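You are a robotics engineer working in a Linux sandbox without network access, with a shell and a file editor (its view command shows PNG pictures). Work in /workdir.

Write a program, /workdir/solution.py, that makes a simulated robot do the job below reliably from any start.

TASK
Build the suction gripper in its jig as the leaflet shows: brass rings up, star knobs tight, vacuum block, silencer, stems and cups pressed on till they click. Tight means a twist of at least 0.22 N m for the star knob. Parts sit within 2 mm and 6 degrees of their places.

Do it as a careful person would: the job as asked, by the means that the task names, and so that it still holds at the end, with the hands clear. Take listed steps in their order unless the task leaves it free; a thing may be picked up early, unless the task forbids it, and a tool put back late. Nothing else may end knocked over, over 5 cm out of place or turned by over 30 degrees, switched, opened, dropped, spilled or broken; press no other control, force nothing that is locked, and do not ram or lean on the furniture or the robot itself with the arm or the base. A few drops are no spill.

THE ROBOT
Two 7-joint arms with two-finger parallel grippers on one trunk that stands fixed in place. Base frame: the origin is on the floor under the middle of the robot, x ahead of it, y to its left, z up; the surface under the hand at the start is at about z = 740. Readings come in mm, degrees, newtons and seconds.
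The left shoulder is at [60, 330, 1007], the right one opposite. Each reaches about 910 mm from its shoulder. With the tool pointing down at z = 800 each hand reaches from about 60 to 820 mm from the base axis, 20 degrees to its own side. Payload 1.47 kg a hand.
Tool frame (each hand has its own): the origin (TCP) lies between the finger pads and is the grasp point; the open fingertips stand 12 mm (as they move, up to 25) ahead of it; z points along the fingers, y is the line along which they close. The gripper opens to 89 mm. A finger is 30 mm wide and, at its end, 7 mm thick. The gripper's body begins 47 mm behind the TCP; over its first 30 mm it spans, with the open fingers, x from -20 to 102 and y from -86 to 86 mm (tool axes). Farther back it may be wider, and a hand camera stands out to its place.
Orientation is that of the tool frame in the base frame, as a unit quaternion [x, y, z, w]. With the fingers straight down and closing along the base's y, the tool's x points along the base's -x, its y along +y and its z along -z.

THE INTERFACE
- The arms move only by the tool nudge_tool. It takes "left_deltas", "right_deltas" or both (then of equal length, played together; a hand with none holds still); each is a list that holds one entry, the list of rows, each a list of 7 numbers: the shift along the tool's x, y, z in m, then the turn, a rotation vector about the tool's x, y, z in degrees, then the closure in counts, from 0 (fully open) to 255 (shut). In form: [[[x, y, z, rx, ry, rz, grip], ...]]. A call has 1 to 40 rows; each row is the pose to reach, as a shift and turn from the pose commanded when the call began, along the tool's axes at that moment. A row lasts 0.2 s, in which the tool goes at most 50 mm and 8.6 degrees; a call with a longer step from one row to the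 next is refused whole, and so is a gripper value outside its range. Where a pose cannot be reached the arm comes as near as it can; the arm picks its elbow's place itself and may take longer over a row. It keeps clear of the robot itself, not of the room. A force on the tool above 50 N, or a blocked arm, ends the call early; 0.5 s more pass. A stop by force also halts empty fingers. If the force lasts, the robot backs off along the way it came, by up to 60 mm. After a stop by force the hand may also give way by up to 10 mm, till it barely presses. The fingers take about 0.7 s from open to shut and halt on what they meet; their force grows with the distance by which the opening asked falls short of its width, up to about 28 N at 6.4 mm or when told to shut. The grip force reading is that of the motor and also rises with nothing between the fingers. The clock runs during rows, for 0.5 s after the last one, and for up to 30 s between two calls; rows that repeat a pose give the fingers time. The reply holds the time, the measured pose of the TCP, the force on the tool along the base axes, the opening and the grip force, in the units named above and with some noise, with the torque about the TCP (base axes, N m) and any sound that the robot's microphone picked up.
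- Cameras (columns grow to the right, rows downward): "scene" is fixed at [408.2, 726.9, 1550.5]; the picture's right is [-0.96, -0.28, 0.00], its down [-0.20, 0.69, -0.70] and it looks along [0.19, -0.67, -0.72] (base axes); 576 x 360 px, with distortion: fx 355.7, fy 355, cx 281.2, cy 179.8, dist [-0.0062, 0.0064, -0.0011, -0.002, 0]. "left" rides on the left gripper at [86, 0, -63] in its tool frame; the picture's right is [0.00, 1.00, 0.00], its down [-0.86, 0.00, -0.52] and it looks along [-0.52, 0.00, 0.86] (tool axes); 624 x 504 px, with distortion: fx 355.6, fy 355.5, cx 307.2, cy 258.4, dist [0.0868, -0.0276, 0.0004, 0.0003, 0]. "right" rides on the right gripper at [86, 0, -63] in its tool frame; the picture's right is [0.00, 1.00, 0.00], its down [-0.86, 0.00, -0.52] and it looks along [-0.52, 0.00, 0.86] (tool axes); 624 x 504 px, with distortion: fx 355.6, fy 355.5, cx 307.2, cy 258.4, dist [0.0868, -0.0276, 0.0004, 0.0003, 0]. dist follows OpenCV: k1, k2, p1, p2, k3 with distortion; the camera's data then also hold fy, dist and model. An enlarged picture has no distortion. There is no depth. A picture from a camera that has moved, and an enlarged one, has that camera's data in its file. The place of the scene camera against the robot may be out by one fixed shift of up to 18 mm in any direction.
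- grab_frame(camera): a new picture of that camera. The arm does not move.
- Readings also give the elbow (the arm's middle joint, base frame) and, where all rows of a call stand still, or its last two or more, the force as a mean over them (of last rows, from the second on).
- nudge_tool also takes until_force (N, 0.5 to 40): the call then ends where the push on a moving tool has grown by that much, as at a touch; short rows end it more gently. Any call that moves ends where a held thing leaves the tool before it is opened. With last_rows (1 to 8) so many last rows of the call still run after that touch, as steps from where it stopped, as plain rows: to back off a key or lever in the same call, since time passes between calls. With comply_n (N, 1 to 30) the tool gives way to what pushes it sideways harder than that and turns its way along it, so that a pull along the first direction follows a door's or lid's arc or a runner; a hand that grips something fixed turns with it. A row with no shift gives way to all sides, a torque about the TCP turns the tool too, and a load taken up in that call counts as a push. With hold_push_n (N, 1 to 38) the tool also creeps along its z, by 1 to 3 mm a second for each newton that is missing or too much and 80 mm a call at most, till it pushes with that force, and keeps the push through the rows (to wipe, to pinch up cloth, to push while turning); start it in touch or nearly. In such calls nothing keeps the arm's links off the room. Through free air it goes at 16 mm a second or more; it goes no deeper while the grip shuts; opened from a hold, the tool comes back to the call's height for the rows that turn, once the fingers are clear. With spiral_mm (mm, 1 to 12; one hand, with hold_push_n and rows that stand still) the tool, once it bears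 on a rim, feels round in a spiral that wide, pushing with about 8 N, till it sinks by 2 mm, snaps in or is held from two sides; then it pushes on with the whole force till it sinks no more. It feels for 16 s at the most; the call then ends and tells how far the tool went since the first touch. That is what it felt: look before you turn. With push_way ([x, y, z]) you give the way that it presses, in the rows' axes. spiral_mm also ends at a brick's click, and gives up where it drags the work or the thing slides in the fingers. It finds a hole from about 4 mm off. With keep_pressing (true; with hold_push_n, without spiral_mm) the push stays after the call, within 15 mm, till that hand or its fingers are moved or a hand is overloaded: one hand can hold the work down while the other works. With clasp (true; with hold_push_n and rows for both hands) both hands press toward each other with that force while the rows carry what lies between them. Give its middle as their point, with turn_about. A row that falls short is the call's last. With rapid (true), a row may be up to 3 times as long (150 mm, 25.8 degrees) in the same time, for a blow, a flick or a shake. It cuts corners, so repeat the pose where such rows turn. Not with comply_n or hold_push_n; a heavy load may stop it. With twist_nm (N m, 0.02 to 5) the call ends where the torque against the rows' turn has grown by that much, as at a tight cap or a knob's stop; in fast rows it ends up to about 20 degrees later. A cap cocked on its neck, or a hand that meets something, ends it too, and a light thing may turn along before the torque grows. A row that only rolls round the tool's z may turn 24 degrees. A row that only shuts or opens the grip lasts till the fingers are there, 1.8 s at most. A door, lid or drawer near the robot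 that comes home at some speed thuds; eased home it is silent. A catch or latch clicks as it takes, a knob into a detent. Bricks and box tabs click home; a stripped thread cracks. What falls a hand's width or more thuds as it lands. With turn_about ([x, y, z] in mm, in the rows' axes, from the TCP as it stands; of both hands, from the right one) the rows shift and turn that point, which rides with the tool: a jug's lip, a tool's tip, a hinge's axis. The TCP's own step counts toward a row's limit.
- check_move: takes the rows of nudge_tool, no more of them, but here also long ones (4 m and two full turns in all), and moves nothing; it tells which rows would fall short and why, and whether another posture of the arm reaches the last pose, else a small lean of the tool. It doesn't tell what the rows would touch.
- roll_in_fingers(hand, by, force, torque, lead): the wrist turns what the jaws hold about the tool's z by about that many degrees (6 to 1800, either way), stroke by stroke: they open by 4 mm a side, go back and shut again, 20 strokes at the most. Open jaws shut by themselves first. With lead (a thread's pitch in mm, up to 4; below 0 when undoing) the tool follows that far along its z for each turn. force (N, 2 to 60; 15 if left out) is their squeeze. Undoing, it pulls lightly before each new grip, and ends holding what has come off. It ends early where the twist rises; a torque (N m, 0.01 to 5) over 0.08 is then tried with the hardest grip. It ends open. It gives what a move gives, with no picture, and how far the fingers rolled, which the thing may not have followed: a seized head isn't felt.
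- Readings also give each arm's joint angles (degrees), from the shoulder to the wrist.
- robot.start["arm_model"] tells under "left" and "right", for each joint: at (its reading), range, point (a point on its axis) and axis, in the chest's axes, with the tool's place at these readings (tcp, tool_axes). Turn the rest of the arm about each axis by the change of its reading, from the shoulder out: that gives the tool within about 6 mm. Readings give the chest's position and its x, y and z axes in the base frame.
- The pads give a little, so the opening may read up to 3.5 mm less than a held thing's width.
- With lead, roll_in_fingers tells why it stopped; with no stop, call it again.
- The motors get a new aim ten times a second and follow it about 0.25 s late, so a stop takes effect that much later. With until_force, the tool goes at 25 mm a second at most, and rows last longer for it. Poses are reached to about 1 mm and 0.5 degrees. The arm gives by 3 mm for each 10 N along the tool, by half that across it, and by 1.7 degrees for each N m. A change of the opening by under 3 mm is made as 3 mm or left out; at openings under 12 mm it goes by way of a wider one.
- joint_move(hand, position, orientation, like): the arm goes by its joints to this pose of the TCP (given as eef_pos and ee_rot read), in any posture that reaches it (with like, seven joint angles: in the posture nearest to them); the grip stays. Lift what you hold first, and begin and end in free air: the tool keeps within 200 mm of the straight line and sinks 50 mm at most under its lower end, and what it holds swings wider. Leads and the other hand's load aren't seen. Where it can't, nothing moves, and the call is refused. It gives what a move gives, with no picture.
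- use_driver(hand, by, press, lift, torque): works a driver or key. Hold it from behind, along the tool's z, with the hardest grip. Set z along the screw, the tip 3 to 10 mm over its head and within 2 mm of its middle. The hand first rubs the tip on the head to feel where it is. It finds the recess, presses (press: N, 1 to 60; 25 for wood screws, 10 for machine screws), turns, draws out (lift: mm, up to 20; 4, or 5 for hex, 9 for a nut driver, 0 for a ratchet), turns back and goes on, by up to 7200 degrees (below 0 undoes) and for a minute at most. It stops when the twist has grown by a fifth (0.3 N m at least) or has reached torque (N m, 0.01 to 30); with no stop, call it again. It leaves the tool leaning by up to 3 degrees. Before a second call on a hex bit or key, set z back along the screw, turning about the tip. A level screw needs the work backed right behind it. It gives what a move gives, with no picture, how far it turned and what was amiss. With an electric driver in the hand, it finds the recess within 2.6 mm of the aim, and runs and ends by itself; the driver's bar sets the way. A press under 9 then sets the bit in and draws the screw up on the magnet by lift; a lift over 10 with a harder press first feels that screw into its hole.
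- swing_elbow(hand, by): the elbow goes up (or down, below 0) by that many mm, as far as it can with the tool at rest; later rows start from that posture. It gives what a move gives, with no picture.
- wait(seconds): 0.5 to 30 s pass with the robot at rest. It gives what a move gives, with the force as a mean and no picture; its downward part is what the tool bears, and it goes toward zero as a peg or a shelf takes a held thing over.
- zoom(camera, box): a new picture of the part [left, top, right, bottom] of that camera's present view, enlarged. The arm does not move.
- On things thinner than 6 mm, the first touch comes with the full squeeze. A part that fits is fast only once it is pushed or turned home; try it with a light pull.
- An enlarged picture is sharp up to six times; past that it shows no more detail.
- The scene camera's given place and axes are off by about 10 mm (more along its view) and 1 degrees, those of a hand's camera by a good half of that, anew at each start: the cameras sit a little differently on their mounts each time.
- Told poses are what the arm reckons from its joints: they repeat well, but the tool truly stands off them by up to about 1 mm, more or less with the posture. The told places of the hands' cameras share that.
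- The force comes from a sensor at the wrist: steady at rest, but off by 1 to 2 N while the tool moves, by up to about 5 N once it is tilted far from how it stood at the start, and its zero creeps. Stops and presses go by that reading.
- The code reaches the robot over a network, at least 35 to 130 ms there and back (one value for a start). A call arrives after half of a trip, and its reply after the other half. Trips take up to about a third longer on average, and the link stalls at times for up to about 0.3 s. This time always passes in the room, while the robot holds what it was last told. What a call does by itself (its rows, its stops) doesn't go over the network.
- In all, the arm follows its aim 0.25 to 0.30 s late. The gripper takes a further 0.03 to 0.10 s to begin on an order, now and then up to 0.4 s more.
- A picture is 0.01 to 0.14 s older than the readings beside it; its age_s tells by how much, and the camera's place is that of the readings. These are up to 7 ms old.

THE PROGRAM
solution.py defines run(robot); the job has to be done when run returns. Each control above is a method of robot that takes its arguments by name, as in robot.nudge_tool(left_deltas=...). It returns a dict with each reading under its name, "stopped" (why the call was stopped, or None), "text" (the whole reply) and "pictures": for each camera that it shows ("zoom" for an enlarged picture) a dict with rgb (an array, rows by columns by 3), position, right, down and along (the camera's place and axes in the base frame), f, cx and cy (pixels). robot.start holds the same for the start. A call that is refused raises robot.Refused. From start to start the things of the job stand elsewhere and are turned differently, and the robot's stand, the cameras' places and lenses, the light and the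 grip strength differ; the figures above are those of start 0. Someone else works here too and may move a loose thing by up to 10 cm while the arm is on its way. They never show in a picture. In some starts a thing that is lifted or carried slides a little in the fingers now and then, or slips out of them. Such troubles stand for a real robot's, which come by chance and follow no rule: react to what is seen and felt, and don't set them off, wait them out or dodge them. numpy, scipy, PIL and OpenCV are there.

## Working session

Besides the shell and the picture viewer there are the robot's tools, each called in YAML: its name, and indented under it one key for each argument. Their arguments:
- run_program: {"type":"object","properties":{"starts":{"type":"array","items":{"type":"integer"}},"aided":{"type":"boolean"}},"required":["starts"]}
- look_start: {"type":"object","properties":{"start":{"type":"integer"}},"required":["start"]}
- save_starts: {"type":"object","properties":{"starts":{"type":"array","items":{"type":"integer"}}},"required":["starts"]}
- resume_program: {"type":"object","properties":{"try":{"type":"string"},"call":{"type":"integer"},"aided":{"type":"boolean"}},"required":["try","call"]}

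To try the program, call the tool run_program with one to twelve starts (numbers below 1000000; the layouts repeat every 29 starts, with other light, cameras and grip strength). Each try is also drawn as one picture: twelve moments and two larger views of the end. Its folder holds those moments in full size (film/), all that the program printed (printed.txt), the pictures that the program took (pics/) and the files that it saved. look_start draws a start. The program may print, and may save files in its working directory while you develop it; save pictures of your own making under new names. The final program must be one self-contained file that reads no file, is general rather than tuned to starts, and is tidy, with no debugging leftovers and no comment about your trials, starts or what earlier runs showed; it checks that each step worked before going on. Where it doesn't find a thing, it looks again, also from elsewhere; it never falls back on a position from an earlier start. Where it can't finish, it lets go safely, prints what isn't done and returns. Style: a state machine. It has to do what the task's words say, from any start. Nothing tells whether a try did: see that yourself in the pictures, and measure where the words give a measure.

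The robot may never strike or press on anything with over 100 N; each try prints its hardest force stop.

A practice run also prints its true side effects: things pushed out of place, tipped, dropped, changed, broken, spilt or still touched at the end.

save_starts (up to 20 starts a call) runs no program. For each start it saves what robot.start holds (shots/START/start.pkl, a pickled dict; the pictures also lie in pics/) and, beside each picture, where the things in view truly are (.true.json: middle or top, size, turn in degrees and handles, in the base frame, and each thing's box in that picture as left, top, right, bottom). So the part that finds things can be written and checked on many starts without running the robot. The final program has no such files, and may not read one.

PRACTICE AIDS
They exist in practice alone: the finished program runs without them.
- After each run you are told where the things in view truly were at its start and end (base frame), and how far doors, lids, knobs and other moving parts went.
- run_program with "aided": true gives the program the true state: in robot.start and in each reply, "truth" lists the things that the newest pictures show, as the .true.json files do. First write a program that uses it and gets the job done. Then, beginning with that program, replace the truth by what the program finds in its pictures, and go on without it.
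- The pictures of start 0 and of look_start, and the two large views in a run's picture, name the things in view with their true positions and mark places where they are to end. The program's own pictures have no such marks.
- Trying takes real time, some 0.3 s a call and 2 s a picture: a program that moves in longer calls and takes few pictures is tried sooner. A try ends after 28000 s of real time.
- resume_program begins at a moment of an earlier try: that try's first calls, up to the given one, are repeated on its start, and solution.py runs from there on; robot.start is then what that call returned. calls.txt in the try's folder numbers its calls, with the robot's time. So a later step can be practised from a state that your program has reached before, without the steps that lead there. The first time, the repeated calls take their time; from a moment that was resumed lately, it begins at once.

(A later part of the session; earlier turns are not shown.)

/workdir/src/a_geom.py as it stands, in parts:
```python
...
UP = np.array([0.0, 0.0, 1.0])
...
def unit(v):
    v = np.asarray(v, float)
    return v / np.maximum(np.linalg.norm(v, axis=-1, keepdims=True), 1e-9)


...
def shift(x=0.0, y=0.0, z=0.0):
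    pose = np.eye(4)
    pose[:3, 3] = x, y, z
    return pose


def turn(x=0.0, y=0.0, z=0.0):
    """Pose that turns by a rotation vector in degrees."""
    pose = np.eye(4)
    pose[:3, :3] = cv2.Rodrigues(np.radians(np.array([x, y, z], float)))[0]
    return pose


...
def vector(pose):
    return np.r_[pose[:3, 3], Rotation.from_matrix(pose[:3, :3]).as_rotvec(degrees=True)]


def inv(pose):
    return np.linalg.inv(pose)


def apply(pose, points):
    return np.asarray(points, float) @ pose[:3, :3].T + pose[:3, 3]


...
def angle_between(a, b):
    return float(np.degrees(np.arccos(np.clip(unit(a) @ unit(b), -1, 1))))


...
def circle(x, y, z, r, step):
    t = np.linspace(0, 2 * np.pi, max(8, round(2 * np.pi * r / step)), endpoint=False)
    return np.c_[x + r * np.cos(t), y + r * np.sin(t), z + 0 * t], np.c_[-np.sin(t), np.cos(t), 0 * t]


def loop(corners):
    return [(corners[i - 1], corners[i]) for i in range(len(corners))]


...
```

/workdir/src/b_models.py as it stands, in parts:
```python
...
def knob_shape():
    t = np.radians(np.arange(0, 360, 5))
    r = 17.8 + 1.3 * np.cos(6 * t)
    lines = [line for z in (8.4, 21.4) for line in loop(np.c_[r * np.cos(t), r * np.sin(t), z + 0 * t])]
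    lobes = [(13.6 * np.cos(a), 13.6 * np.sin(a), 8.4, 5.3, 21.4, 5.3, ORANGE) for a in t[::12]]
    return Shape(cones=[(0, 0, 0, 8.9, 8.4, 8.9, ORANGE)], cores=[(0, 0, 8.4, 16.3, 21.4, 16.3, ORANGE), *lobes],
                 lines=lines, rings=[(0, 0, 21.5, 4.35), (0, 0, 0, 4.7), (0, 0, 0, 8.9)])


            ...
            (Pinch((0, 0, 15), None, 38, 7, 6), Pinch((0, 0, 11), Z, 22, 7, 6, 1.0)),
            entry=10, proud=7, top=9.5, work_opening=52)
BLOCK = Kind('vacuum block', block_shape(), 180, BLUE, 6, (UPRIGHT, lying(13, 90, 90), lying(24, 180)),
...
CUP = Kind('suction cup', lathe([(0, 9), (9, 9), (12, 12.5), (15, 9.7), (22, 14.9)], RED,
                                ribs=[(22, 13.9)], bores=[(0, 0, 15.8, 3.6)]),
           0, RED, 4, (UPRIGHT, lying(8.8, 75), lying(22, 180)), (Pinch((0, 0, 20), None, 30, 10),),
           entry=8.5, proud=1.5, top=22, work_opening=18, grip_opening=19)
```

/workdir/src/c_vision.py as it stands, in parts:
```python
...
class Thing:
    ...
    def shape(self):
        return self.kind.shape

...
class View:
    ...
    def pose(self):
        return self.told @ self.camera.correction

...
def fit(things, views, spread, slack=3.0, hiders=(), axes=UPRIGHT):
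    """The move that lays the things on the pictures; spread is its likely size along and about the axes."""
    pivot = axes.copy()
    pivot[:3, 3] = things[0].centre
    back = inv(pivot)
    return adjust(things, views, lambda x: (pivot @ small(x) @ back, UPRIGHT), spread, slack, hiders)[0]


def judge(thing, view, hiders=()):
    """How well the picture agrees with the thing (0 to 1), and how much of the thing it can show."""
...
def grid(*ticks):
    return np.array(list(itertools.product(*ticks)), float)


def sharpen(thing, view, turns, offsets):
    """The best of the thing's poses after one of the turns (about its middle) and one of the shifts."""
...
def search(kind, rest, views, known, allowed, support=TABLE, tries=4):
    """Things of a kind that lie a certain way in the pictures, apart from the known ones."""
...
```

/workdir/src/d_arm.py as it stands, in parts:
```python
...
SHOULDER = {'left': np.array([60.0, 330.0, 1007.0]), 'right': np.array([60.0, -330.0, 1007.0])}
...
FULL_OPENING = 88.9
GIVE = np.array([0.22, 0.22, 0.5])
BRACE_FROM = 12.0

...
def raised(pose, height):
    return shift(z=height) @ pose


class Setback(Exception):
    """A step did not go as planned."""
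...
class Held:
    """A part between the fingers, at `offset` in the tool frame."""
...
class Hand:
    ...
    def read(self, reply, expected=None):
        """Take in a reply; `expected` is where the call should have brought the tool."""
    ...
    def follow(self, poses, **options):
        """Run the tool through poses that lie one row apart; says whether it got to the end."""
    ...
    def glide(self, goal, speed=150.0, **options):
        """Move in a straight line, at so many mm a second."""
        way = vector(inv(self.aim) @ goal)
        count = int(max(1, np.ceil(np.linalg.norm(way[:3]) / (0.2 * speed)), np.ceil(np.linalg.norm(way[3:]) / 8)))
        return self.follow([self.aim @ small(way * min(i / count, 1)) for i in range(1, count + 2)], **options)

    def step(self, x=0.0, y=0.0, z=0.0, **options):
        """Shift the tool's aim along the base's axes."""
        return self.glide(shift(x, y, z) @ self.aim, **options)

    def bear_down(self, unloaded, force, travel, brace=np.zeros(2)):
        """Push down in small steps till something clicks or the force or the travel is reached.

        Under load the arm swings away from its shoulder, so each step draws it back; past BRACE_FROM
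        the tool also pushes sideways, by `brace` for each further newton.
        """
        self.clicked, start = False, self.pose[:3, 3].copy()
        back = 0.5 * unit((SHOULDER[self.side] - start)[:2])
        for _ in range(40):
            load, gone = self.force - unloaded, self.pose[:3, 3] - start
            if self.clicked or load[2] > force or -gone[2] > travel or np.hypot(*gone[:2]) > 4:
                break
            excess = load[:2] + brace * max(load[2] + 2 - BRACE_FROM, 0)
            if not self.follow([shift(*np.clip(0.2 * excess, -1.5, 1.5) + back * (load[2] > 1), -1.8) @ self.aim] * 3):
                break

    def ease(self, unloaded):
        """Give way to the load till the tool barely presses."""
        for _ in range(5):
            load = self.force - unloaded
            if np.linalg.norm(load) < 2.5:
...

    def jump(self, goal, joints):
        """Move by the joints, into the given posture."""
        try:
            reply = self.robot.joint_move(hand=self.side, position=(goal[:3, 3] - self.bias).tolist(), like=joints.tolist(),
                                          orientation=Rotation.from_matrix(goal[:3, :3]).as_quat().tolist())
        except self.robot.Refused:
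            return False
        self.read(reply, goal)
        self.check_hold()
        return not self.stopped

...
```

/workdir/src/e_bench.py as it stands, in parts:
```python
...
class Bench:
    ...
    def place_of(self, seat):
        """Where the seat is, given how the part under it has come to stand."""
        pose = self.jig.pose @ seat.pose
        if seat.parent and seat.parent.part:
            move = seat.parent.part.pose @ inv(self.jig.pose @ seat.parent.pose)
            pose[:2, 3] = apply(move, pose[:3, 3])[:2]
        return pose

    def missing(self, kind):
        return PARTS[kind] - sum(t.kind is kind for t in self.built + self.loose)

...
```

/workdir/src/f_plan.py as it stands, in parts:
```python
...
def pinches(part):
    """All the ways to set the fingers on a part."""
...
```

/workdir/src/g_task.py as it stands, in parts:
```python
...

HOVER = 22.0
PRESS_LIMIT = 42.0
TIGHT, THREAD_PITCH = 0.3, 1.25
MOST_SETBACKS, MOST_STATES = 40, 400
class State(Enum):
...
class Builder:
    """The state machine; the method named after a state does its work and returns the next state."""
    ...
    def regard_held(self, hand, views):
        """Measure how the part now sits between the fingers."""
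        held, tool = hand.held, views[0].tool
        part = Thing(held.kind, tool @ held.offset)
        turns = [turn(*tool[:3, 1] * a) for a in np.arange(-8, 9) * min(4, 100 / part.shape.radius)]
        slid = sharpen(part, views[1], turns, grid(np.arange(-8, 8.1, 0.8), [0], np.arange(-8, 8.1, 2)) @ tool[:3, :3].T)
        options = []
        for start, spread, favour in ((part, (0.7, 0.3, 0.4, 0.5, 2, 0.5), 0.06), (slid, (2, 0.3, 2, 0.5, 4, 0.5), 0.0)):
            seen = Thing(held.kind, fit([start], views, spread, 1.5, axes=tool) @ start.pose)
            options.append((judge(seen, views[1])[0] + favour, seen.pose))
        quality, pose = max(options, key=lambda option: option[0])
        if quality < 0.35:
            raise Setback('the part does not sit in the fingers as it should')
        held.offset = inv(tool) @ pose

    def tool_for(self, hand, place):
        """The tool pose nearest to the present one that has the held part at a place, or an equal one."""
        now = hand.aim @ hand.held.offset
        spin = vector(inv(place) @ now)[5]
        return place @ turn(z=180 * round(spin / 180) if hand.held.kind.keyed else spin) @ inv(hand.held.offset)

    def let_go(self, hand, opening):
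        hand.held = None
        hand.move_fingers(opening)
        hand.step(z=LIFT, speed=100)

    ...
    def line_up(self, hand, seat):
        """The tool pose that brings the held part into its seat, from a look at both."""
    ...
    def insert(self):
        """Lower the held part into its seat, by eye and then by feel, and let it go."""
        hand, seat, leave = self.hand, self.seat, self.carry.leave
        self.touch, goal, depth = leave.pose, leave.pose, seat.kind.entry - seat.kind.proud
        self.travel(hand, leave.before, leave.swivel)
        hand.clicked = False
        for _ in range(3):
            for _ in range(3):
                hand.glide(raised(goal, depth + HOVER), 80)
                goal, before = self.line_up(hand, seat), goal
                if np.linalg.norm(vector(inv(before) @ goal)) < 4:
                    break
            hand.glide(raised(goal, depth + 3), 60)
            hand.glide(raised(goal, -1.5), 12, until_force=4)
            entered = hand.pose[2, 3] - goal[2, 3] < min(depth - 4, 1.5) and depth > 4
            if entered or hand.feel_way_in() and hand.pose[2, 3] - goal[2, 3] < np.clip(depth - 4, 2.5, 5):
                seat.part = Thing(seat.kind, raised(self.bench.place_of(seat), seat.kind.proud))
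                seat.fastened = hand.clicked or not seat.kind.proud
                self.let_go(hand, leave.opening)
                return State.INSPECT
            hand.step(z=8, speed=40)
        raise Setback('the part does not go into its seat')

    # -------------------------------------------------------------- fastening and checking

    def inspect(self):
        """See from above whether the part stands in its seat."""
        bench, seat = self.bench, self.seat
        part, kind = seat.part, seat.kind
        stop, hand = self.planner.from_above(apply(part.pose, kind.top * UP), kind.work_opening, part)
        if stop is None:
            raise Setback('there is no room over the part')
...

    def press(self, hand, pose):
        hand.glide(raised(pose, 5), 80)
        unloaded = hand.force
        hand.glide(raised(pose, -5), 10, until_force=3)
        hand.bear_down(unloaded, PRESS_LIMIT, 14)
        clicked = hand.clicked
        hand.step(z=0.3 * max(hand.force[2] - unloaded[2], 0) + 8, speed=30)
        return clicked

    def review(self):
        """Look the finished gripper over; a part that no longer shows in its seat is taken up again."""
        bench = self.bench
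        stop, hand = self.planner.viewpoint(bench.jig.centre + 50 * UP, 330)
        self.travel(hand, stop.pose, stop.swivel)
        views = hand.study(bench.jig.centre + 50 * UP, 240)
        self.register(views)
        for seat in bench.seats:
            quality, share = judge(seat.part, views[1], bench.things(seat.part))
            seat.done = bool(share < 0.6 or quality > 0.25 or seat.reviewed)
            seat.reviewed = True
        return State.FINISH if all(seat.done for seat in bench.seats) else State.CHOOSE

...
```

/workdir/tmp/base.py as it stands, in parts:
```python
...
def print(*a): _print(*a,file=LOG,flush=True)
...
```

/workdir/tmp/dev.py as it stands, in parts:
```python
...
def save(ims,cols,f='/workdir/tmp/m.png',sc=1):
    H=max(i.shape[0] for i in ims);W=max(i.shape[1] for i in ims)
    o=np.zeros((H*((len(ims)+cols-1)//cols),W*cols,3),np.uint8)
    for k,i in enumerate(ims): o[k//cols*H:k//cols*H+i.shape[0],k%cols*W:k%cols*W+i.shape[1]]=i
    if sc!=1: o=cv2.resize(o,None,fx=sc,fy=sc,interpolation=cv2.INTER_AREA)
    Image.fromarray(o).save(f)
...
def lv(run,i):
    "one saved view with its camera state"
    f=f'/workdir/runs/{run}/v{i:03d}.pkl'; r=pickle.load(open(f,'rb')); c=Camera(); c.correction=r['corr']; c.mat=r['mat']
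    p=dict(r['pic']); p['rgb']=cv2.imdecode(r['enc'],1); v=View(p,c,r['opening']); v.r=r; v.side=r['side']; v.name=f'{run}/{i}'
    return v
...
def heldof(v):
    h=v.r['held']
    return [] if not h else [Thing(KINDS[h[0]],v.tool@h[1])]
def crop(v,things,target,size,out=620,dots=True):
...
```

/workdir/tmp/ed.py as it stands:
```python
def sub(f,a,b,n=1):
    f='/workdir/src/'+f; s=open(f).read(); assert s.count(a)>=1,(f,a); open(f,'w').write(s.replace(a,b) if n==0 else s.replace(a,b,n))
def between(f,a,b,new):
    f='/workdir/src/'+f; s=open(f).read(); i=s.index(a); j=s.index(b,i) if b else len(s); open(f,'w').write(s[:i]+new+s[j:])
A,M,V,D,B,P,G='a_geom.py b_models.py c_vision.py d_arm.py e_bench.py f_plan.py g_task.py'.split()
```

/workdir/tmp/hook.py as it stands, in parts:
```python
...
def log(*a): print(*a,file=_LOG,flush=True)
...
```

```bash
cd /workdir && for r in 019_start1 019_start13 019_start4 019_start5 019_start7 019_start19; do echo $r; grep -h "HELD" runs/$r/log.txt | sed -e 's/  */ /g' | cut -c1-150 | head -24; done
```

```text
019_start1
 HELD main beam shift [ 0.1 0.2 -0.2] turn [-0.2 -0. -0.2] q 0.95 truth d [0.6 1.3 0.4] tilt 0
 HELD cross arm shift [-0.2 0.1 -0.3] turn [ 0.6 -0.2 -0.1] q 0.98 truth d [0.6 1. 0.1] tilt 0
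 HELD cross arm shift [-0.5 0.1 -0.1] turn [ 0.4 -0.2 -0.1] q 0.95 truth d [-0.8 1.2 0.1] tilt 0
 HELD star knob shift [-0.3 -0.1 -0.4] turn [ 0. 2.7 -0. ] q 0.96 truth d [1.8 0.6 0.4] tilt 0
 HELD star knob shift [-0.2 0.2 -0.2] turn [ 0.2 1.8 -0.2] q 0.86 truth d [ 2.1 0.7 -0.3] tilt 0
 HELD star knob shift [-0.1 0.3 -0.1] turn [-0.1 -0.2 -0.1] q 0.98 truth d [0. 1.2 0.7] tilt 0
 HELD star knob shift [-0. -0. -0.3] turn [ 0.1 -0.7 0.2] q 0.97 truth d [0.5 1.6 0.7] tilt 0
 HELD vacuum block shift [-0.2 -0.2 0.5] turn [0. 0.4 0.1] q 0.99 truth d [ 0.6 -0.3 -0.9] tilt 0
 HELD vacuum block shift [-0.1 0. 0.3] turn [-0. 0.6 0.1] q 1.00 truth d [-0.1 -0.3 -0.9] tilt 1
 HELD silencer shift [ 0.5 0. -0.4] turn [-0. 0.9 -0.3] q 0.91 truth d [ 1.3 -0.1 0.1] tilt 0
 HELD cup stem shift [-0.1 0.1 -0.3] turn [ 0. 0.5 -0.6] q 0.89 truth d [0.1 0.5 0.3] tilt 1
 HELD cup stem shift [0.1 0.1 0. ] turn [ 0. 0.3 -0.8] q 0.86 truth d [ 0. 1.8 -2.2] tilt 1
 HELD cup stem shift [-0.3 0. 0.3] turn [ 0. 0. -0.3] q 0.90 truth d [0.1 1. 1.3] tilt 0
 HELD cup stem shift [-0.7 -0.1 0.4] turn [ 0. 0.5 -0.5] q 0.90 truth d [ 0.7 -0. 0.9] tilt 1
 HELD suction cup shift [-0.5 0.2 0.1] turn [-0.2 0.2 -0. ] q 0.67 truth d [2.1 0.4 0.2] tilt 0
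 HELD suction cup shift [-0.5 0.5 0. ] turn [0.5 0.1 0. ] q 0.72 truth d [ 1.6 1.3 -0.3] tilt 0
 HELD suction cup shift [-0. -0.9 0.1] turn [ 0.4 -0.2 0. ] q 0.71 truth d [-0.1 -0.2 -0.3] tilt 0
 HELD suction cup shift [-1.3 0.2 -1.8] turn [-0. -5.6 -0. ] q 0.65 truth d [ 1.6 0.5 -0.6] tilt 16
 HELD suction cup shift [0.1 0.2 0. ] turn [0.1 0.1 0. ] q 0.70 truth d [ 1.9 0.1 -1.6] tilt 10
 HELD suction cup shift [-0.8 -0.4 0.3] turn [0. 0.2 0.1] q 0.63 truth d [-0.9 -0.2 -0.9] tilt 0
019_start13
 HELD main beam shift [ 0.1 0.1 -0.8] turn [ 0.4 0.8 -0. ] q 0.94 truth d [ 1.3 -0.9 -0.5] tilt 1
 HELD cross arm shift [ 0.9 -0. -0.6] turn [-0.2 -0.3 0. ] q 0.99 truth d [ 1.6 -0.2 -0.8] tilt 0
 HELD cross arm shift [ 0.5 0.1 -0.9] turn [ 0.2 -0.3 -0.1] q 0.99 truth d [ 1.6 0.3 -1.4] tilt 0
 HELD star knob shift [ 0.6 0.1 -0.6] turn [0.1 2.2 0. ] q 0.97 truth d [2.5 0.5 0.2] tilt 0
 HELD star knob shift [ 0.4 0.1 -0.9] turn [-0.2 1.9 -0.1] q 0.97 truth d [ 2.4 -0.5 -0.8] tilt 0
 HELD vacuum block shift [-0. 0.5 -0.7] turn [-0.1 0. 0.3] q 1.00 truth d [-0.7 -0.6 -0. ] tilt 0
 HELD silencer shift [ 0.4 0.5 -0.4] turn [ 0. 0.4 -0.2] q 0.95 truth d [ 0.2 -0.6 0.2] tilt 0
 HELD cup stem shift [-1.1 0.5 0.3] turn [ 0. 1.9 -0. ] q 0.93 truth d [-0.8 0.2 0.1] tilt 2
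 HELD cup stem shift [-0.6 -0.3 -0.2] turn [-0. 0.7 1.3] q 0.94 truth d [ 2. -0.2 -0.8] tilt 2
 HELD cup stem shift [-0.5 0.3 0. ] turn [ 0. -0.2 -0.6] q 0.94 truth d [-0.7 -1.2 1.1] tilt 0
 HELD cup stem shift [-0.3 0.3 0.1] turn [ 0. -0.1 -0.5] q 0.92 truth d [-0.3 -0.3 1.3] tilt 1
 HELD suction cup shift [-0.4 0.2 0.2] turn [-0.4 0. 0. ] q 0.84 truth d [ 1.1 -0.4 0.2] tilt 0
 HELD suction cup shift [-1.3 0.4 -0.1] turn [-0.2 0.3 0. ] q 0.65 truth d [ 2.4 1.6 -0. ] tilt 0
 HELD suction cup shift [-0. -0.2 0.2] turn [0.2 0.6 0. ] q 0.78 truth d [ 0.9 -0.8 -0.3] tilt 0
 HELD suction cup shift [ 2.6 0.5 -0.8] turn [ 0.6 11. -0. ] q 0.98 truth d [ 0.6 -0.7 -0.7] tilt 11
 HELD suction cup shift [ 0.2 0.1 -0.2] turn [ 0. 0.1 -0. ] q 0.98 truth d [-0.9 0.1 -1.1] tilt 1
 HELD suction cup shift [-0.4 0.2 -0. ] turn [ 0.2 1.9 -0. ] q 0.81 truth d [-1.1 -1. 0.1] tilt 0
019_start4
 HELD main beam shift [-0.4 0.3 -0.3] turn [ 0.5 -0.2 0.1] q 0.91 truth d [-1.5 1.6 -0.2] tilt 0
 HELD cross arm shift [-0.1 0.2 -0.1] turn [ 0.1 0. -0. ] q 0.93 truth d [-1.7 0.2 -0.5] tilt 0
 HELD cross arm shift [ 0. 0.3 -0.5] turn [ 0.1 -0.2 -0.1] q 0.93 truth d [-0.4 0.8 0.3] tilt 0
 HELD star knob shift [-0.3 0.4 -0.3] turn [ 0.1 -0.4 -0. ] q 0.98 truth d [-1.7 0.5 0.2] tilt 0
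 HELD star knob shift [-0.1 0.2 -0.1] turn [ 0.4 -7.7 -0.1] q 1.00 truth d [-1.8 1.1 0. ] tilt 9
 HELD star knob shift [-0. -0.2 0.3] turn [ 0. -9.1 0.1] q 1.00 truth d [-1.1 0.4 0.5] tilt 10
 HELD star knob shift [-0. -0. 0.] turn [-0.4 -4.7 -0. ] q 0.97 truth d [-1.1 0.9 0.2] tilt 8
 HELD star knob shift [-4.4 0.3 3.1] turn [ 0.3 -18. -0.9] q 0.83 truth d [0.2 0.4 0.7] tilt 19
 HELD star knob shift [-0.5 -0.1 -0.6] turn [ 0.2 -3.1 -0.3] q 0.63 truth d [-0.7 -0.3 1. ] tilt 13
 HELD star knob shift [-2.2 0.3 -1.5] turn [ 0.2 -36.3 -0.1] q 0.66 truth d [-0.7 0.5 -1.6] tilt 29
 HELD star knob shift [-2.9 0. 5.6] turn [ 0.1 -8. 0. ] q 0.52 truth d [-0.1 1.2 6.3] tilt 17
 HELD star knob shift [ 6.5 0. -6.4] turn [ 0.3 -9.2 -0.2] q 0.63 truth d [-1.9 0.7 -2.8] tilt 21
 HELD star knob shift [-0. 0.3 0.5] turn [ 0.4 -16.3 -0.1] q 0.99 truth d [-0.3 1.1 0.3] tilt 20
 HELD star knob shift [-2.3 0. 1.2] turn [ 0.3 -19.4 -0.3] q 0.96 truth d [2. 0.7 2.2] tilt 20
 HELD star knob shift [ 2. -0.1 -1.5] turn [ 0.4 -19.8 -0.8] q 1.00 truth d [-0.3 1. 0.2] tilt 21
 HELD star knob shift [-0.5 0.4 0.6] turn [ 0.2 -16.8 0.1] q 0.97 truth d [0.1 0.6 0.7] tilt 20
 HELD star knob shift [-2.2 -0.1 1.1] turn [ 0.3 -18.9 -0.3] q 0.97 truth d [2. 0.7 2.9] tilt 20
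 HELD star knob shift [ 2.1 0.1 -1.8] turn [ 0.3 -20.7 -0.7] q 1.00 truth d [-0.4 0.7 0.9] tilt 21
 HELD star knob shift [-0.5 0.4 0.5] turn [ 0.5 -16.6 -0.5] q 0.98 truth d [0.6 0.4 0.5] tilt 20
 HELD star knob shift [-1.3 -0.2 0.3] turn [ 0.4 -21.8 -0.4] q 1.00 truth d [1.3 0.9 1.6] tilt 20
 HELD star knob shift [-0.4 0. 0.7] turn [ -0.1 -15.5 -0.8] q 0.99 truth d [-0.1 0.5 2.4] tilt 20
 HELD star knob shift [-0.2 0.2 -0.3] turn [-0.2 -0.1 0.1] q 0.98 truth d [-0.2 0.7 0.2] tilt 0
 HELD star knob shift [-0. 0.2 -0.3] turn [-0.1 1.8 -0. ] q 0.91 truth d [ 0.3 0.2 -0.1] tilt 0
 HELD star knob shift [ 0.4 -0.1 -0.2] turn [-0.1 0.1 0.1] q 0.95 truth d [-0.3 -0.1 -0.5] tilt 3
019_start5
 HELD main beam shift [ 0. -0.1 0.1] turn [-0.3 0.1 -0. ] q 0.86 truth d [ 0.3 -0.6 0.5] tilt 0
 HELD cross arm shift [ 0.1 -0.1 -0.3] turn [0.2 0. 0. ] q 0.99 truth d [ 0.4 -0.7 -0.5] tilt 0
 HELD cross arm shift [-0.1 -0. -0.1] turn [-0.1 -0.1 -0. ] q 1.00 truth d [ 0.3 -1. -0.5] tilt 0
 HELD star knob shift [-0.4 0.1 0.1] turn [-0.3 -0. -0.2] q 0.99 truth d [ 0.5 -1.4 0.9] tilt 0
 HELD star knob shift [ 1.9 0.5 -3.4] turn [-1.2 2.3 0.4] q 0.98 truth d [ 1.4 -1.2 0.2] tilt 2
 HELD star knob shift [-1.5 -0.5 4.2] turn [0.5 0.4 0.2] q 0.97 truth d [ 1.1 -1.3 0.4] tilt 1
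 HELD star knob shift [-0.1 -0. 0.1] turn [ 0.1 -0.1 0.1] q 0.97 truth d [ 1.1 -0.9 0.9] tilt 0
 HELD star knob shift [-6.3 -0.2 -0.1] turn [ -0.4 -36.8 1.6] q 0.65 truth d [-0.6 1.1 0.5] tilt 38
 HELD star knob shift [-0.1 -0. -0.1] turn [-0.6 -0.1 1. ] q 0.72 truth d [-0.1 0.3 0.5] tilt 23
 HELD star knob shift [ 0.1 -0.2 -0.1] turn [-0.4 -0.2 0.6] q 0.76 truth d [-0.7 0.5 0.8] tilt 19
 HELD star knob shift [0.1 0.2 0.1] turn [-0.4 -0.1 0.6] q 0.80 truth d [-0. 0.5 0.7] tilt 18
 HELD star knob shift [ 0.2 -0.1 -0.3] turn [ 0.1 -0.2 0.1] q 0.79 truth d [-0.3 0.5 0.9] tilt 15
 HELD star knob shift [-0.5 -0.1 0. ] turn [-0.4 -0.2 0.1] q 0.99 truth d [-113.5 -141.5 -51.5] tilt 81
019_start7
 HELD main beam shift [-0.1 -0.1 -0.1] turn [-0.2 -0.2 -0.1] q 0.93 truth d [0.2 0.2 0.4] tilt 0
 HELD cross arm shift [ 0.4 -0. -0.2] turn [-0.2 -0. -0.1] q 0.99 truth d [ 0.4 -0.7 -0.7] tilt 0
 HELD cross arm shift [-0.3 -0.1 -0.4] turn [-0. -0.3 0. ] q 0.97 truth d [ 0.2 -0.3 -0. ] tilt 0
 HELD star knob shift [ 0. -0.1 -0.1] turn [-0. 2.4 0. ] q 0.94 truth d [ 0.1 -0. 0.3] tilt 0
 HELD star knob shift [-0.2 -0.1 -0.2] turn [-0.1 0.6 0.2] q 0.98 truth d [ 0.5 -0.5 -0.1] tilt 1
 HELD star knob shift [ 0.1 -0. -0.4] turn [-0.3 0.3 0.3] q 0.96 truth d [-0.1 0.1 -0.3] tilt 1
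 HELD star knob shift [-0.3 0.5 -0.7] turn [ 0.6 -1. -0.1] q 0.92 truth d [1. 2. 0.1] tilt 3
 HELD star knob shift [ 0.6 0.1 -0.5] turn [0.4 1.2 0.2] q 0.88 truth d [0.1 1.7 0.5] tilt 3
 HELD star knob shift [ 0. 0. -0.3] turn [-0.1 -2.7 0.8] q 0.93 truth d [ 0.8 1.1 -0.5] tilt 6
 HELD star knob shift [ 0. -0. -0.2] turn [-0.1 -1. 0.7] q 0.93 truth d [ 0.1 2. -0.5] tilt 5
 HELD star knob shift [-0.6 -0.2 -0.4] turn [-0. -0.5 0.1] q 0.94 truth d [ 0.9 -0.3 0.2] tilt 0
 HELD star knob shift [ 0.3 -0. -0.3] turn [ 0.1 1.4 -0.1] q 0.96 truth d [ 0.7 -0.2 -0. ] tilt 1
 HELD star knob shift [-0.1 -0. -0.8] turn [-0.5 -0.6 -0. ] q 0.96 truth d [0.8 0.2 0. ] tilt 2
 HELD star knob shift [-0.3 -0.2 0. ] turn [-0.1 -0.2 0. ] q 0.90 truth d [-0. -0.1 0. ] tilt 0
019_start19
 HELD main beam shift [-0.4 -0.5 -0.6] turn [-0.1 0.1 -0.3] q 0.93 truth d [0.1 1.8 0.1] tilt 0
 HELD cross arm shift [-0.8 -0.6 -0.1] turn [ 0. 0.2 -0.2] q 0.99 truth d [-1.2 1.1 0.1] tilt 0
 HELD cross arm shift [-0.3 -0.6 -0.1] turn [-0.1 0.1 -0.1] q 0.89 truth d [1. 0.5 0.4] tilt 0
 HELD star knob shift [-0. 0.4 -0.5] turn [0. 2.4 0. ] q 0.96 truth d [1.5 1.1 0.2] tilt 0
 HELD star knob shift [-0.1 0. -0.2] turn [ 0.1 2.7 -0. ] q 0.97 truth d [ 1.5 1.2 -0.4] tilt 1
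 HELD star knob shift [ 0.3 -0.1 -0.3] turn [-0.2 0.3 -0.1] q 0.97 truth d [ 0.9 0.9 -0.4] tilt 2
 HELD star knob shift [1.1 0. 2.3] turn [-0.8 2. 0.7] q 0.83 truth d [ 0.3 1.4 -0.9] tilt 2
 HELD star knob shift [0.1 0. 0.1] turn [-0.9 0.8 0.6] q 0.87 truth d [-0. 1.5 -0.5] tilt 2
 HELD star knob shift [-0.1 0.2 -0. ] turn [-0.3 -0.3 0.5] q 0.90 truth d [ 1.3 1.1 -0.4] tilt 2
 HELD star knob shift [-0.1 0.3 -0.2] turn [-0.2 -1. 0.4] q 0.92 truth d [ 1.4 1.4 -0.8] tilt 4
 HELD star knob shift [ 0.1 -0.6 -0.6] turn [ 0.2 -0.2 0.1] q 0.98 truth d [-1.8 1.8 0.3] tilt 0
 HELD star knob shift [-0.1 0.1 -0.6] turn [ 0.2 -0.1 0.1] q 1.00 truth d [-1.3 1.4 0.6] tilt 0
 HELD star knob shift [ 0. -0. -0.1] turn [ 0.3 -0.9 0.2] q 1.00 truth d [-1.8 1.8 0.2] tilt 1
 HELD star knob shift [-0.1 -0.6 -0.6] turn [ 0. -0. 0.1] q 0.98 truth d [0.7 0.8 0.4] tilt 0
 HELD star knob shift [-0.1 -0.1 -0.6] turn [-1.1 0.4 0.5] q 0.99 truth d [ 0.4 -0.2 0.4] tilt 1
 HELD star knob shift [-0.1 0.1 -0.4] turn [-0.4 0.4 0.2] q 0.99 truth d [0.9 0.5 0.3] tilt 1
 HELD star knob shift [-0.5 -0.5 -0.3] turn [-0. -0.2 -0.1] q 0.98 truth d [0.2 1.5 0.6] tilt 0
 HELD star knob shift [-0. 0.1 -0.2] turn [0. 0. 0.] q 0.97 truth d [1. 1.2 0.1] tilt 1
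 HELD star knob shift [ 0. -0.1 -0.3] turn [-0.6 -0.4 0.1] q 0.99 truth d [ 0.9 0.8 -0.4] tilt 1
 HELD star knob shift [-0.1 0.1 -0.3] turn [-0.4 -0. 0.2] q 0.98 truth d [0.8 1.2 0. ] tilt 0
 HELD star knob shift [ 1. 0.3 -1.9] turn [0.1 2.6 0.1] q 0.99 truth d [ 0.1 0.9 -1.5] tilt 0
 HELD star knob shift [-0.7 -0.1 -0.3] turn [-0.3 0.8 0.3] q 0.98 truth d [ 0.2 1.4 -0.7] tilt 2
 HELD star knob shift [-0.8 0.1 -0.5] turn [-0.3 -0.5 0.3] q 0.91 truth d [ 0.5 1.9 -0.3] tilt 2
 HELD star knob shift [-0.1 0.4 -0.7] turn [-0. -0.1 -0. ] q 0.96 truth d [-0.6 2.1 -0.3] tilt 0
```

```bash
cd /workdir && cat > tmp/t.py <<'E'
exec(open('tmp/dev.py').read())
ims=[]
for run,i in (('019_start13',65),('019_start1',61),('019_start1',76)):
    w,v=lv(run,i-1),lv(run,i)
    p=heldof(v)[0]; tool=w.tool
    seen=Thing(p.kind,fit([p],[w,v],(0.7,0.3,0.4,0.5,2,0.5),1.5,axes=tool)@p.pose)
    st=Thing(p.kind,fit([p],[w,v],(0.7,0.3,0.4,0.5,0.1,0.5),1.5,axes=tool)@p.pose)
    for t in (seen,st):
        print(run,vector(inv(tool)@t.pose@inv(inv(tool)@p.pose))[3:],t.centre-p.centre,judge(t,v))
    ims+=[crop(v,[seen],p.centre,60,520),crop(v,[st],p.centre,60,520)]
save(ims[0::2]+ims[1::2],3)
E
python3 tmp/t.py
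```

```text
019_start13 [0.14 2.25 0.03] [ 0.59 -0.1   0.53] (0.9739130139350891, np.float64(1.0))
019_start13 [ 0.15 -0.04  0.05] [ 0.53 -0.11  0.43] (0.9666188955307007, np.float64(1.0))
019_start1 [ 0.03  2.73 -0.03] [-0.28  0.02  0.35] (0.95652174949646, np.float64(1.0))
019_start1 [-0.12  0.04  0.19] [-0.57 -0.01  0.1 ] (0.9825672507286072, np.float64(1.0))
019_start1 [-0.1  -0.21 -0.09] [-0.1  -0.33  0.1 ] (0.9798275232315063, np.float64(0.9565217391304348))
019_start1 [-0.1  -0.04 -0.07] [-0.02 -0.32  0.15] (0.9797001481056213, np.float64(0.9565217391304348))
```

View /workdir/tmp/m.png

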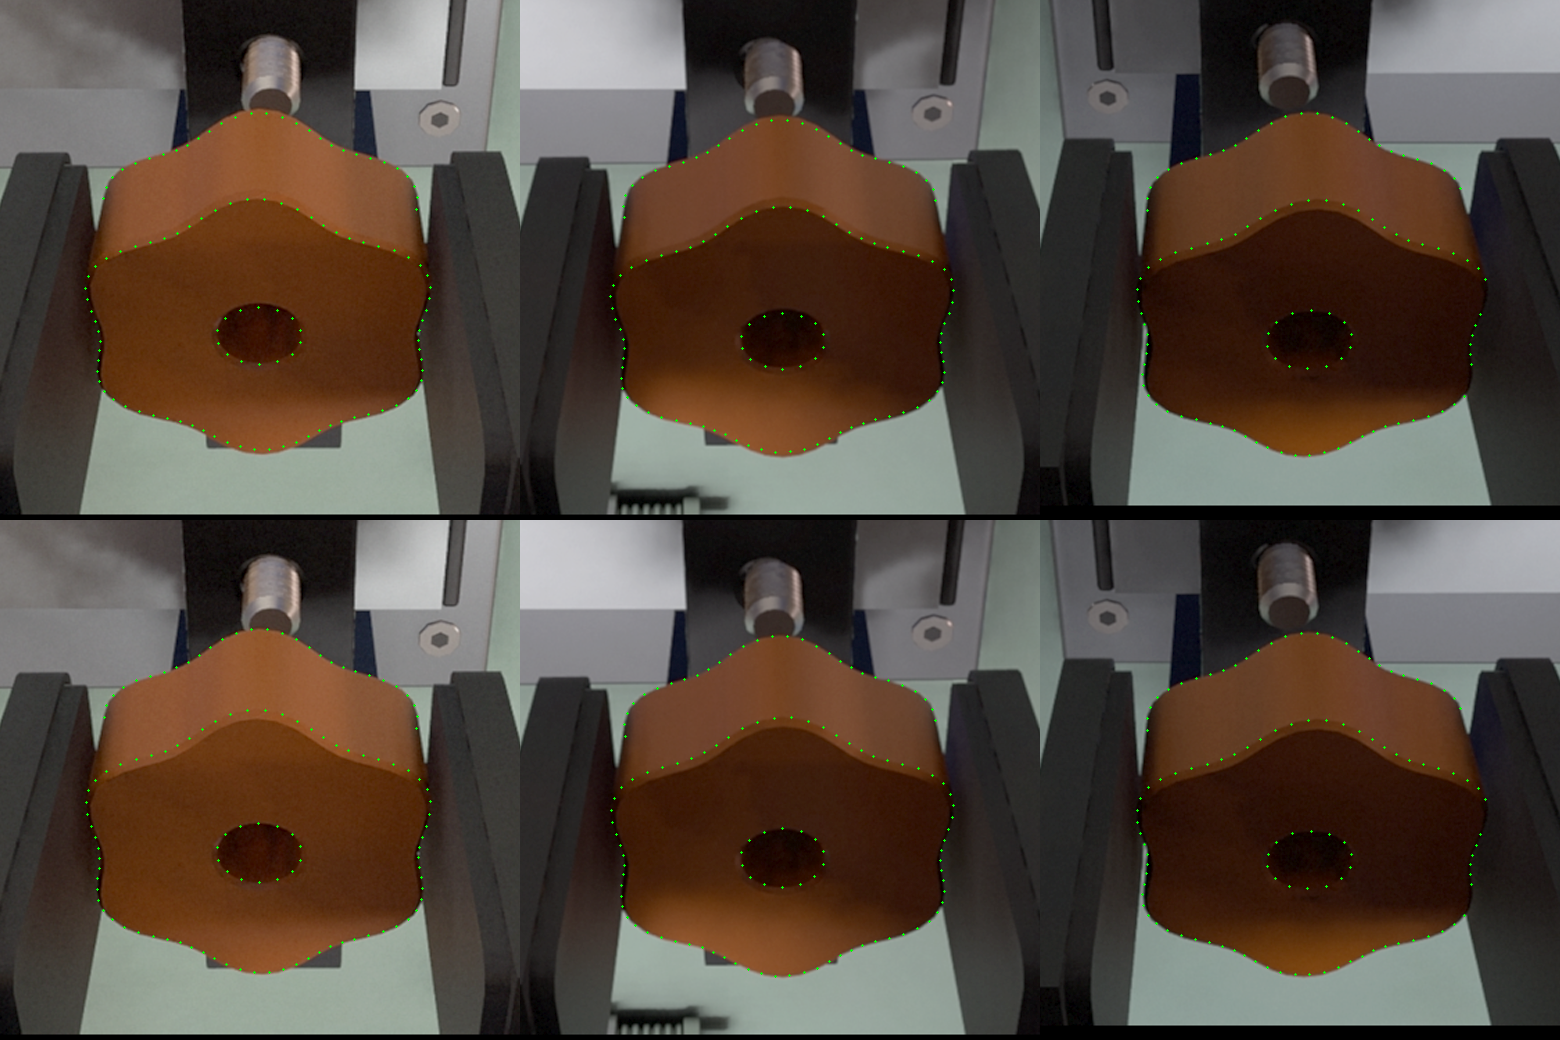

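```bash
cd /workdir && cat > tmp/e.py <<'E'
exec(open('/workdir/tmp/ed.py').read())
sub(M,"lines = [line for z in (8.4, 21.4) for line in loop(np.c_[r * np.cos(t), r * np.sin(t), z + 0 * t])]",
"""lines = [line for z, inset in ((8.4, 0), (21.3, 0), (22, 0.7))
             for line in loop(np.c_[(r - inset) * np.cos(t), (r - inset) * np.sin(t), z + 0 * t])]""")
E
python3 tmp/e.py; cat > tmp/t.py <<'E'
exec(open('tmp/dev.py').read())
import re
for run in ('019_start13','019_start1','019_start7','019_start19','019_start5','019_start4'):
    L=open(f'runs/{run}/log.txt').read().split('\n'); idx=[]
    for k,l in enumerate(L):
        if 'HELD star' in l and re.search('tilt [01]$',l):
            j=k
            while 'view' not in L[j]: j-=1
            idx.append(int(L[j].split()[1]))
    for i in idx[:3]:
        w,v=lv(run,i-1),lv(run,i)
        p=heldof(v)[0]; tool=w.tool
        t=Thing(p.kind,fit([p],[w,v],(0.7,0.3,0.4,0.5,2,0.5),1.5,axes=tool)@p.pose)
        print(run,i,'tilt %.1f'%angle_between(t.pose[:3,2],UP),t.centre-p.centre,'%.2f'%judge(t,v)[0])
E
python3 tmp/t.py
```

```text
019_start13 65 tilt 0.6 [ 0.55 -0.12  0.52] 0.98
019_start13 73 tilt 0.9 [ 0.44 -0.15  0.77] 0.97
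019_start1 61 tilt 0.2 [-0.37 -0.01  0.27] 0.99
019_start1 63 tilt 0.2 [ 0.1  -0.08  0.26] 0.99
019_start1 76 tilt 0.2 [ 0.04 -0.32  0.21] 0.99
019_start7 51 tilt 0.1 [-0.09  0.15 -0.11] 0.97
019_start7 53 tilt 0.6 [0.05 0.1  0.25] 0.98
019_start7 55 tilt 0.8 [ 0.16 -0.05  0.45] 0.97
019_start19 54 tilt 0.1 [-0.14 -0.25  0.26] 0.99
019_start19 56 tilt 0.6 [-0.15  0.08  0.1 ] 1.00
019_start19 113 tilt 0.2 [-0.37 -0.45  0.8 ] 0.98
019_start5 51 tilt 0.3 [-0.27 -0.01 -0.06] 0.98
019_start5 55 tilt 1.2 [ 0.72 -0.26 -1.39] 0.75
019_start5 57 tilt 0.3 [0.1  0.03 0.02] 0.98
019_start4 49 tilt 0.3 [0.35 0.22 0.26] 0.97
019_start4 118 tilt 0.5 [-0.02 -0.33  0.33] 0.99
019_start4 120 tilt 0.4 [ 0.21 -0.12  0.16] 0.98
```

```bash
cd /workdir && cat > tmp/e.py <<'E'
exec(open('/workdir/tmp/ed.py').read())
between(D,"    def bear_down(","    def jump(",'''    def bear_down(self, unloaded, force, travel, brace=np.zeros(2)):
        """Push down in small steps till something clicks or the force or the travel is reached, then unload.

        Under load the arm swings away from its shoulder, so each step draws it back; past BRACE_FROM
        the tool also pushes sideways, by `brace` for each further newton.
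        """
        self.clicked, start, steps = False, self.pose[:3, 3].copy(), []
        back = 0.5 * unit((SHOULDER[self.side] - start)[:2])
        for _ in range(40):
            load, gone = self.force - unloaded, self.pose[:3, 3] - start
            if self.clicked or load[2] > force or -gone[2] > travel or np.hypot(*gone[:2]) > 4:
                break
            excess = load[:2] + brace * max(load[2] + STEP_LOAD - BRACE_FROM, 0)
            steps.append([*np.clip(0.2 * excess, -1.5, 1.5) + back * (load[2] > 1), -STEP_DOWN])
            if not self.follow([shift(*steps[-1]) @ self.aim] * 3):
                break
        loaded = steps[::-1][:max(0, round((self.force - unloaded)[2] / STEP_LOAD))]
        self.follow([shift(*-way) @ self.aim for way in np.cumsum(loaded, axis=0)])

''')
sub(D,"GIVE = np.array([0.22, 0.22, 0.5])\nBRACE_FROM = 12.0","STEP_DOWN, STEP_LOAD, BRACE_FROM = 1.8, 2.0, 12.0")
sub(M,"entry=10, proud=7, top=9.5","entry=10.3, proud=7.3, top=9.5")
sub(M,"top=22, work_opening=18","top=22, work_opening=10")
sub(B,'''    def missing(self, kind):''','''    def brace_for(self, seat):
        """The sideways push, for each newton down, that keeps a push beyond the arms' rests from tipping the work."""
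        x, height = seat.pose[0, 3], seat.pose[2, 3] + seat.kind.top - 50
        return self.jig.pose[:2, 0] * (np.clip(x, -47, 47) - x) / height

    def missing(self, kind):''')
between(G,"        for _ in range(3):\n            for _ in range(3):","    # -------------------------------------------------------------- fastening",'''        for probes in PROBES:
            for _ in range(3):
                hand.glide(raised(goal, depth + HOVER), 80)
                goal, before = self.line_up(hand, seat), goal
                if np.linalg.norm(vector(inv(before) @ goal)) < 4:
                    break
            if any(self.sinks_in(hand, shift(*probe) @ goal, depth) for probe in probes):
                seat.part = Thing(seat.kind, raised(self.bench.place_of(seat), seat.kind.proud))
                seat.fastened = hand.clicked or not seat.kind.proud
                self.let_go(hand, leave.opening)
                return State.INSPECT
        raise Setback('the part does not go into its seat')

    @staticmethod
    def sinks_in(hand, goal, depth):
        """Lower the held part from `depth` over the goal till it touches; one that stays out is lifted again."""
        hand.glide(raised(goal, depth + 3), 60)
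        unloaded = hand.force
        hand.glide(raised(goal, -1.5), 12, until_force=4)
        if 1.7 < (hand.pose - goal)[2, 3] < depth - 3:
            hand.bear_down(unloaded, 8, (hand.pose - goal)[2, 3])
        if (hand.pose - goal)[2, 3] < np.clip(depth - 3, depth / 2, 4):
            return True
        hand.glide(raised(goal, depth + 3), 30)
        return False

''')
sub(G,"np.clip(depth - 3, depth / 2, 4)","min(depth / 2 + 0.2, 4)")
sub(G,"HOVER = 22.0\n","""HOVER = 22.0
PROBES = [[(0, 0, 0), *circle(0, 0, 0, radius, 2.0)[0]] if radius else [(0, 0, 0)] for radius in (0, 1.5, 2.7)]
""")
between(G,"    def press(self","    def review(",'''    def press(self, hand, pose):
        hand.glide(raised(pose, 5), 80)
        unloaded = hand.force
        hand.glide(raised(pose, -5), 10, until_force=3)
        hand.bear_down(unloaded, PRESS_LIMIT, 14, self.bench.brace_for(self.seat))
        hand.step(z=8, speed=30)
        return hand.clicked

''')
between(G,"        held, tool = hand.held, views[0].tool","    def tool_for(",'''        held, tool = hand.held, views[0].tool
        squash = np.diag([1, min(1, hand.opening / CUP.pinches[0].width) if held.kind is CUP else 1, 1, 1])
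        part = Thing(held.kind, tool @ squash @ held.offset)
        turns = [turn(*tool[:3, 1] * a) for a in np.arange(-8, 9) * min(4, 100 / part.shape.radius)]
        slid = sharpen(part, views[1], turns, grid(np.arange(-8, 8.1, 0.8), [0], np.arange(-8, 8.1, 2)) @ tool[:3, :3].T)
        options = []
        for start, spread, favour in ((part, (0.7, 0.3, 0.4, 0.5, 2, 0.5), 0.06), (slid, (2, 0.3, 2, 0.5, 4, 0.5), 0.0)):
            seen = Thing(held.kind, fit([start], views, spread, 1.5, axes=tool) @ start.pose)
            options.append((judge(seen, views[1])[0] + favour, seen.pose))
        quality, pose = max(options, key=lambda option: option[0])
        if quality < 0.35:
            raise Setback('the part does not sit in the fingers as it should')
        held.offset = inv(tool) @ pose @ inv(part.pose) @ tool @ held.offset

''')
E
python3 tmp/e.py; grep -n "no free way" -B12 runs/019_start13/log.txt | grep -v view | sed -e 's/  */ /g' | cut -c1-260 | tail -14; ls runs/019_start13/s03*
```

```text
501-STATE pick t=874.1 call 359 real=1276 cpu=142 rss=622 cup stem r at [ 701. -127. 749.] q 0.77 tilt 0 w 18/30 sw 0 cost 0.8 least 1.0 -> seat [499. -85. 792.] tilt 92 op 30 sw 40 cost 1.5
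502- 879.9 #360 l drive [ 338.8 450. 1051. ] err [-0.2 0. -0.6] F [-1.7 0. 0.3] op 0.0 J [-35 -60 1 157 21 58 -42] 
503- 883.0 #361 r drive [ 699.6 -123.6 836.4] err [-0.2 0.7 -0. ] F [0.5 1.5 0.5] op 0.0 J [ 17 48 2 67 -1 64 -96] 
504- 884.6 #362 r move_fingers [ 699.8 -123.7 836.7] err [0. 0.4 0.3] F [0.3 1.2 0.4] op 30.0 J [ 17 48 2 67 -1 64 -96] 
507- CONFIRM cup stem q 0.82 moved 1.9 truth d [-0.7 -0.6 0.5] tilt 92
508- 886.6 #365 r pick [ 701.6 -124.6 798.7] err [-0.1 -0.6 0.2] F [0.5 1.4 0.4] op 30.0 J [ 17 51 1 68 -1 60 -94] 
509- 888.9 #366 r pick [ 701.9 -124.5 766.7] err [ 0.2 -0.4 0.2] F [0.2 1.3 0.6] op 30.0 J [ 17 54 2 69 -1 57 -94] 
510- 890.2 #367 r move_fingers [ 701.9 -124.5 766.8] err [ 0.1 -0.3 0.2] F [0.1 1.3 0.6] op 18.0 J [ 17 54 2 69 -1 57 -94] 
511- 891.8 #368 r pick [ 701.6 -124. 821.7] err [-0.2 0.2 0.1] F [0.2 1.3 0.2] op 18.0 J [ 16 50 2 68 -2 63 -94] 
512-STATE insert t=891.8 call 368 real=1288 cpu=143 rss=622 
513:SETBACK Setback('no free way for the arm')
514:STATE recover t=891.8 call 368 real=1289 cpu=144 rss=622 Setback('no free way for the arm')
runs/019_start13/s0321_choose.pkl
runs/019_start13/s0359_choose.pkl
runs/019_start13/s0374_choose.pkl
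```

```bash
cd /workdir && cat > tmp/t.py <<'E'
exec(open('tmp/dev.py').read())
import types
ims=[]
for run,idx in (('019_start1',(134,153,161,169,171,181)),('019_start13',(133,141,149,151,153,161))):
  for i in idx:
    w,v=lv(run,i-1),lv(run,i)
    h=types.SimpleNamespace(held=Held(CUP,v.r['held'][1].copy(),0),opening=v.r['opening']); o=h.held.offset.copy()
    Builder.regard_held(None,h,[w,v]); n=h.held.offset
    t=Thing(CUP,w.tool@np.diag([1,min(1,h.opening/30),1,1])@n)
    print(run,i,h.opening,'shift',apply(n,CUP.shape.centre)-apply(o,CUP.shape.centre),'turn',vector(n@inv(o))[3:],'q %.2f'%judge(t,v)[0])
    ims.append(crop(v,[t],t.centre,50,380))
save(ims,4)
E
python3 tmp/t.py
```

```text
019_start1 134 23.0 shift [ 0.24 -0.11 -0.68] turn [-0.17  0.24  0.02] q 0.86
019_start1 153 22.7 shift [ 0.27 -0.01 -0.8 ] turn [-0.16 -0.4  -0.41] q 0.90
019_start1 161 22.7 shift [ 0.5   0.28 -0.5 ] turn [-0.38 -0.26 -0.15] q 0.91
019_start1 169 22.7 shift [-1.04 -0.16 -2.83] turn [  1.04 -13.09  -0.13] q 0.97
019_start1 171 22.7 shift [ 0.73 -0.36 -1.33] turn [ 0.76 -6.65 -0.33] q 1.00
019_start1 181 22.7 shift [ 0.2   0.12 -0.42] turn [ 0.07  0.73 -0.14] q 0.90
019_start13 133 23.2 shift [ 0.77  0.33 -0.82] turn [ 0.15 -0.09 -0.37] q 0.96
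019_start13 141 23.6 shift [-0.15  0.01 -1.52] turn [ 0.14 -0.29 -0.09] q 0.87
019_start13 149 23.2 shift [ 0.9   0.41 -0.56] turn [ 0.06 -0.03  0.1 ] q 0.98
019_start13 151 29.6 shift [ 3.09  0.49 -1.21] turn [ 0.58 11.1   0.  ] q 0.99
019_start13 153 29.6 shift [ 0.63  0.06 -0.54] turn [-0.06  0.16  0.03] q 0.98
019_start13 161 23.2 shift [ 0.25  0.36 -0.47] turn [-0.51  0.24 -0.69] q 0.97
```

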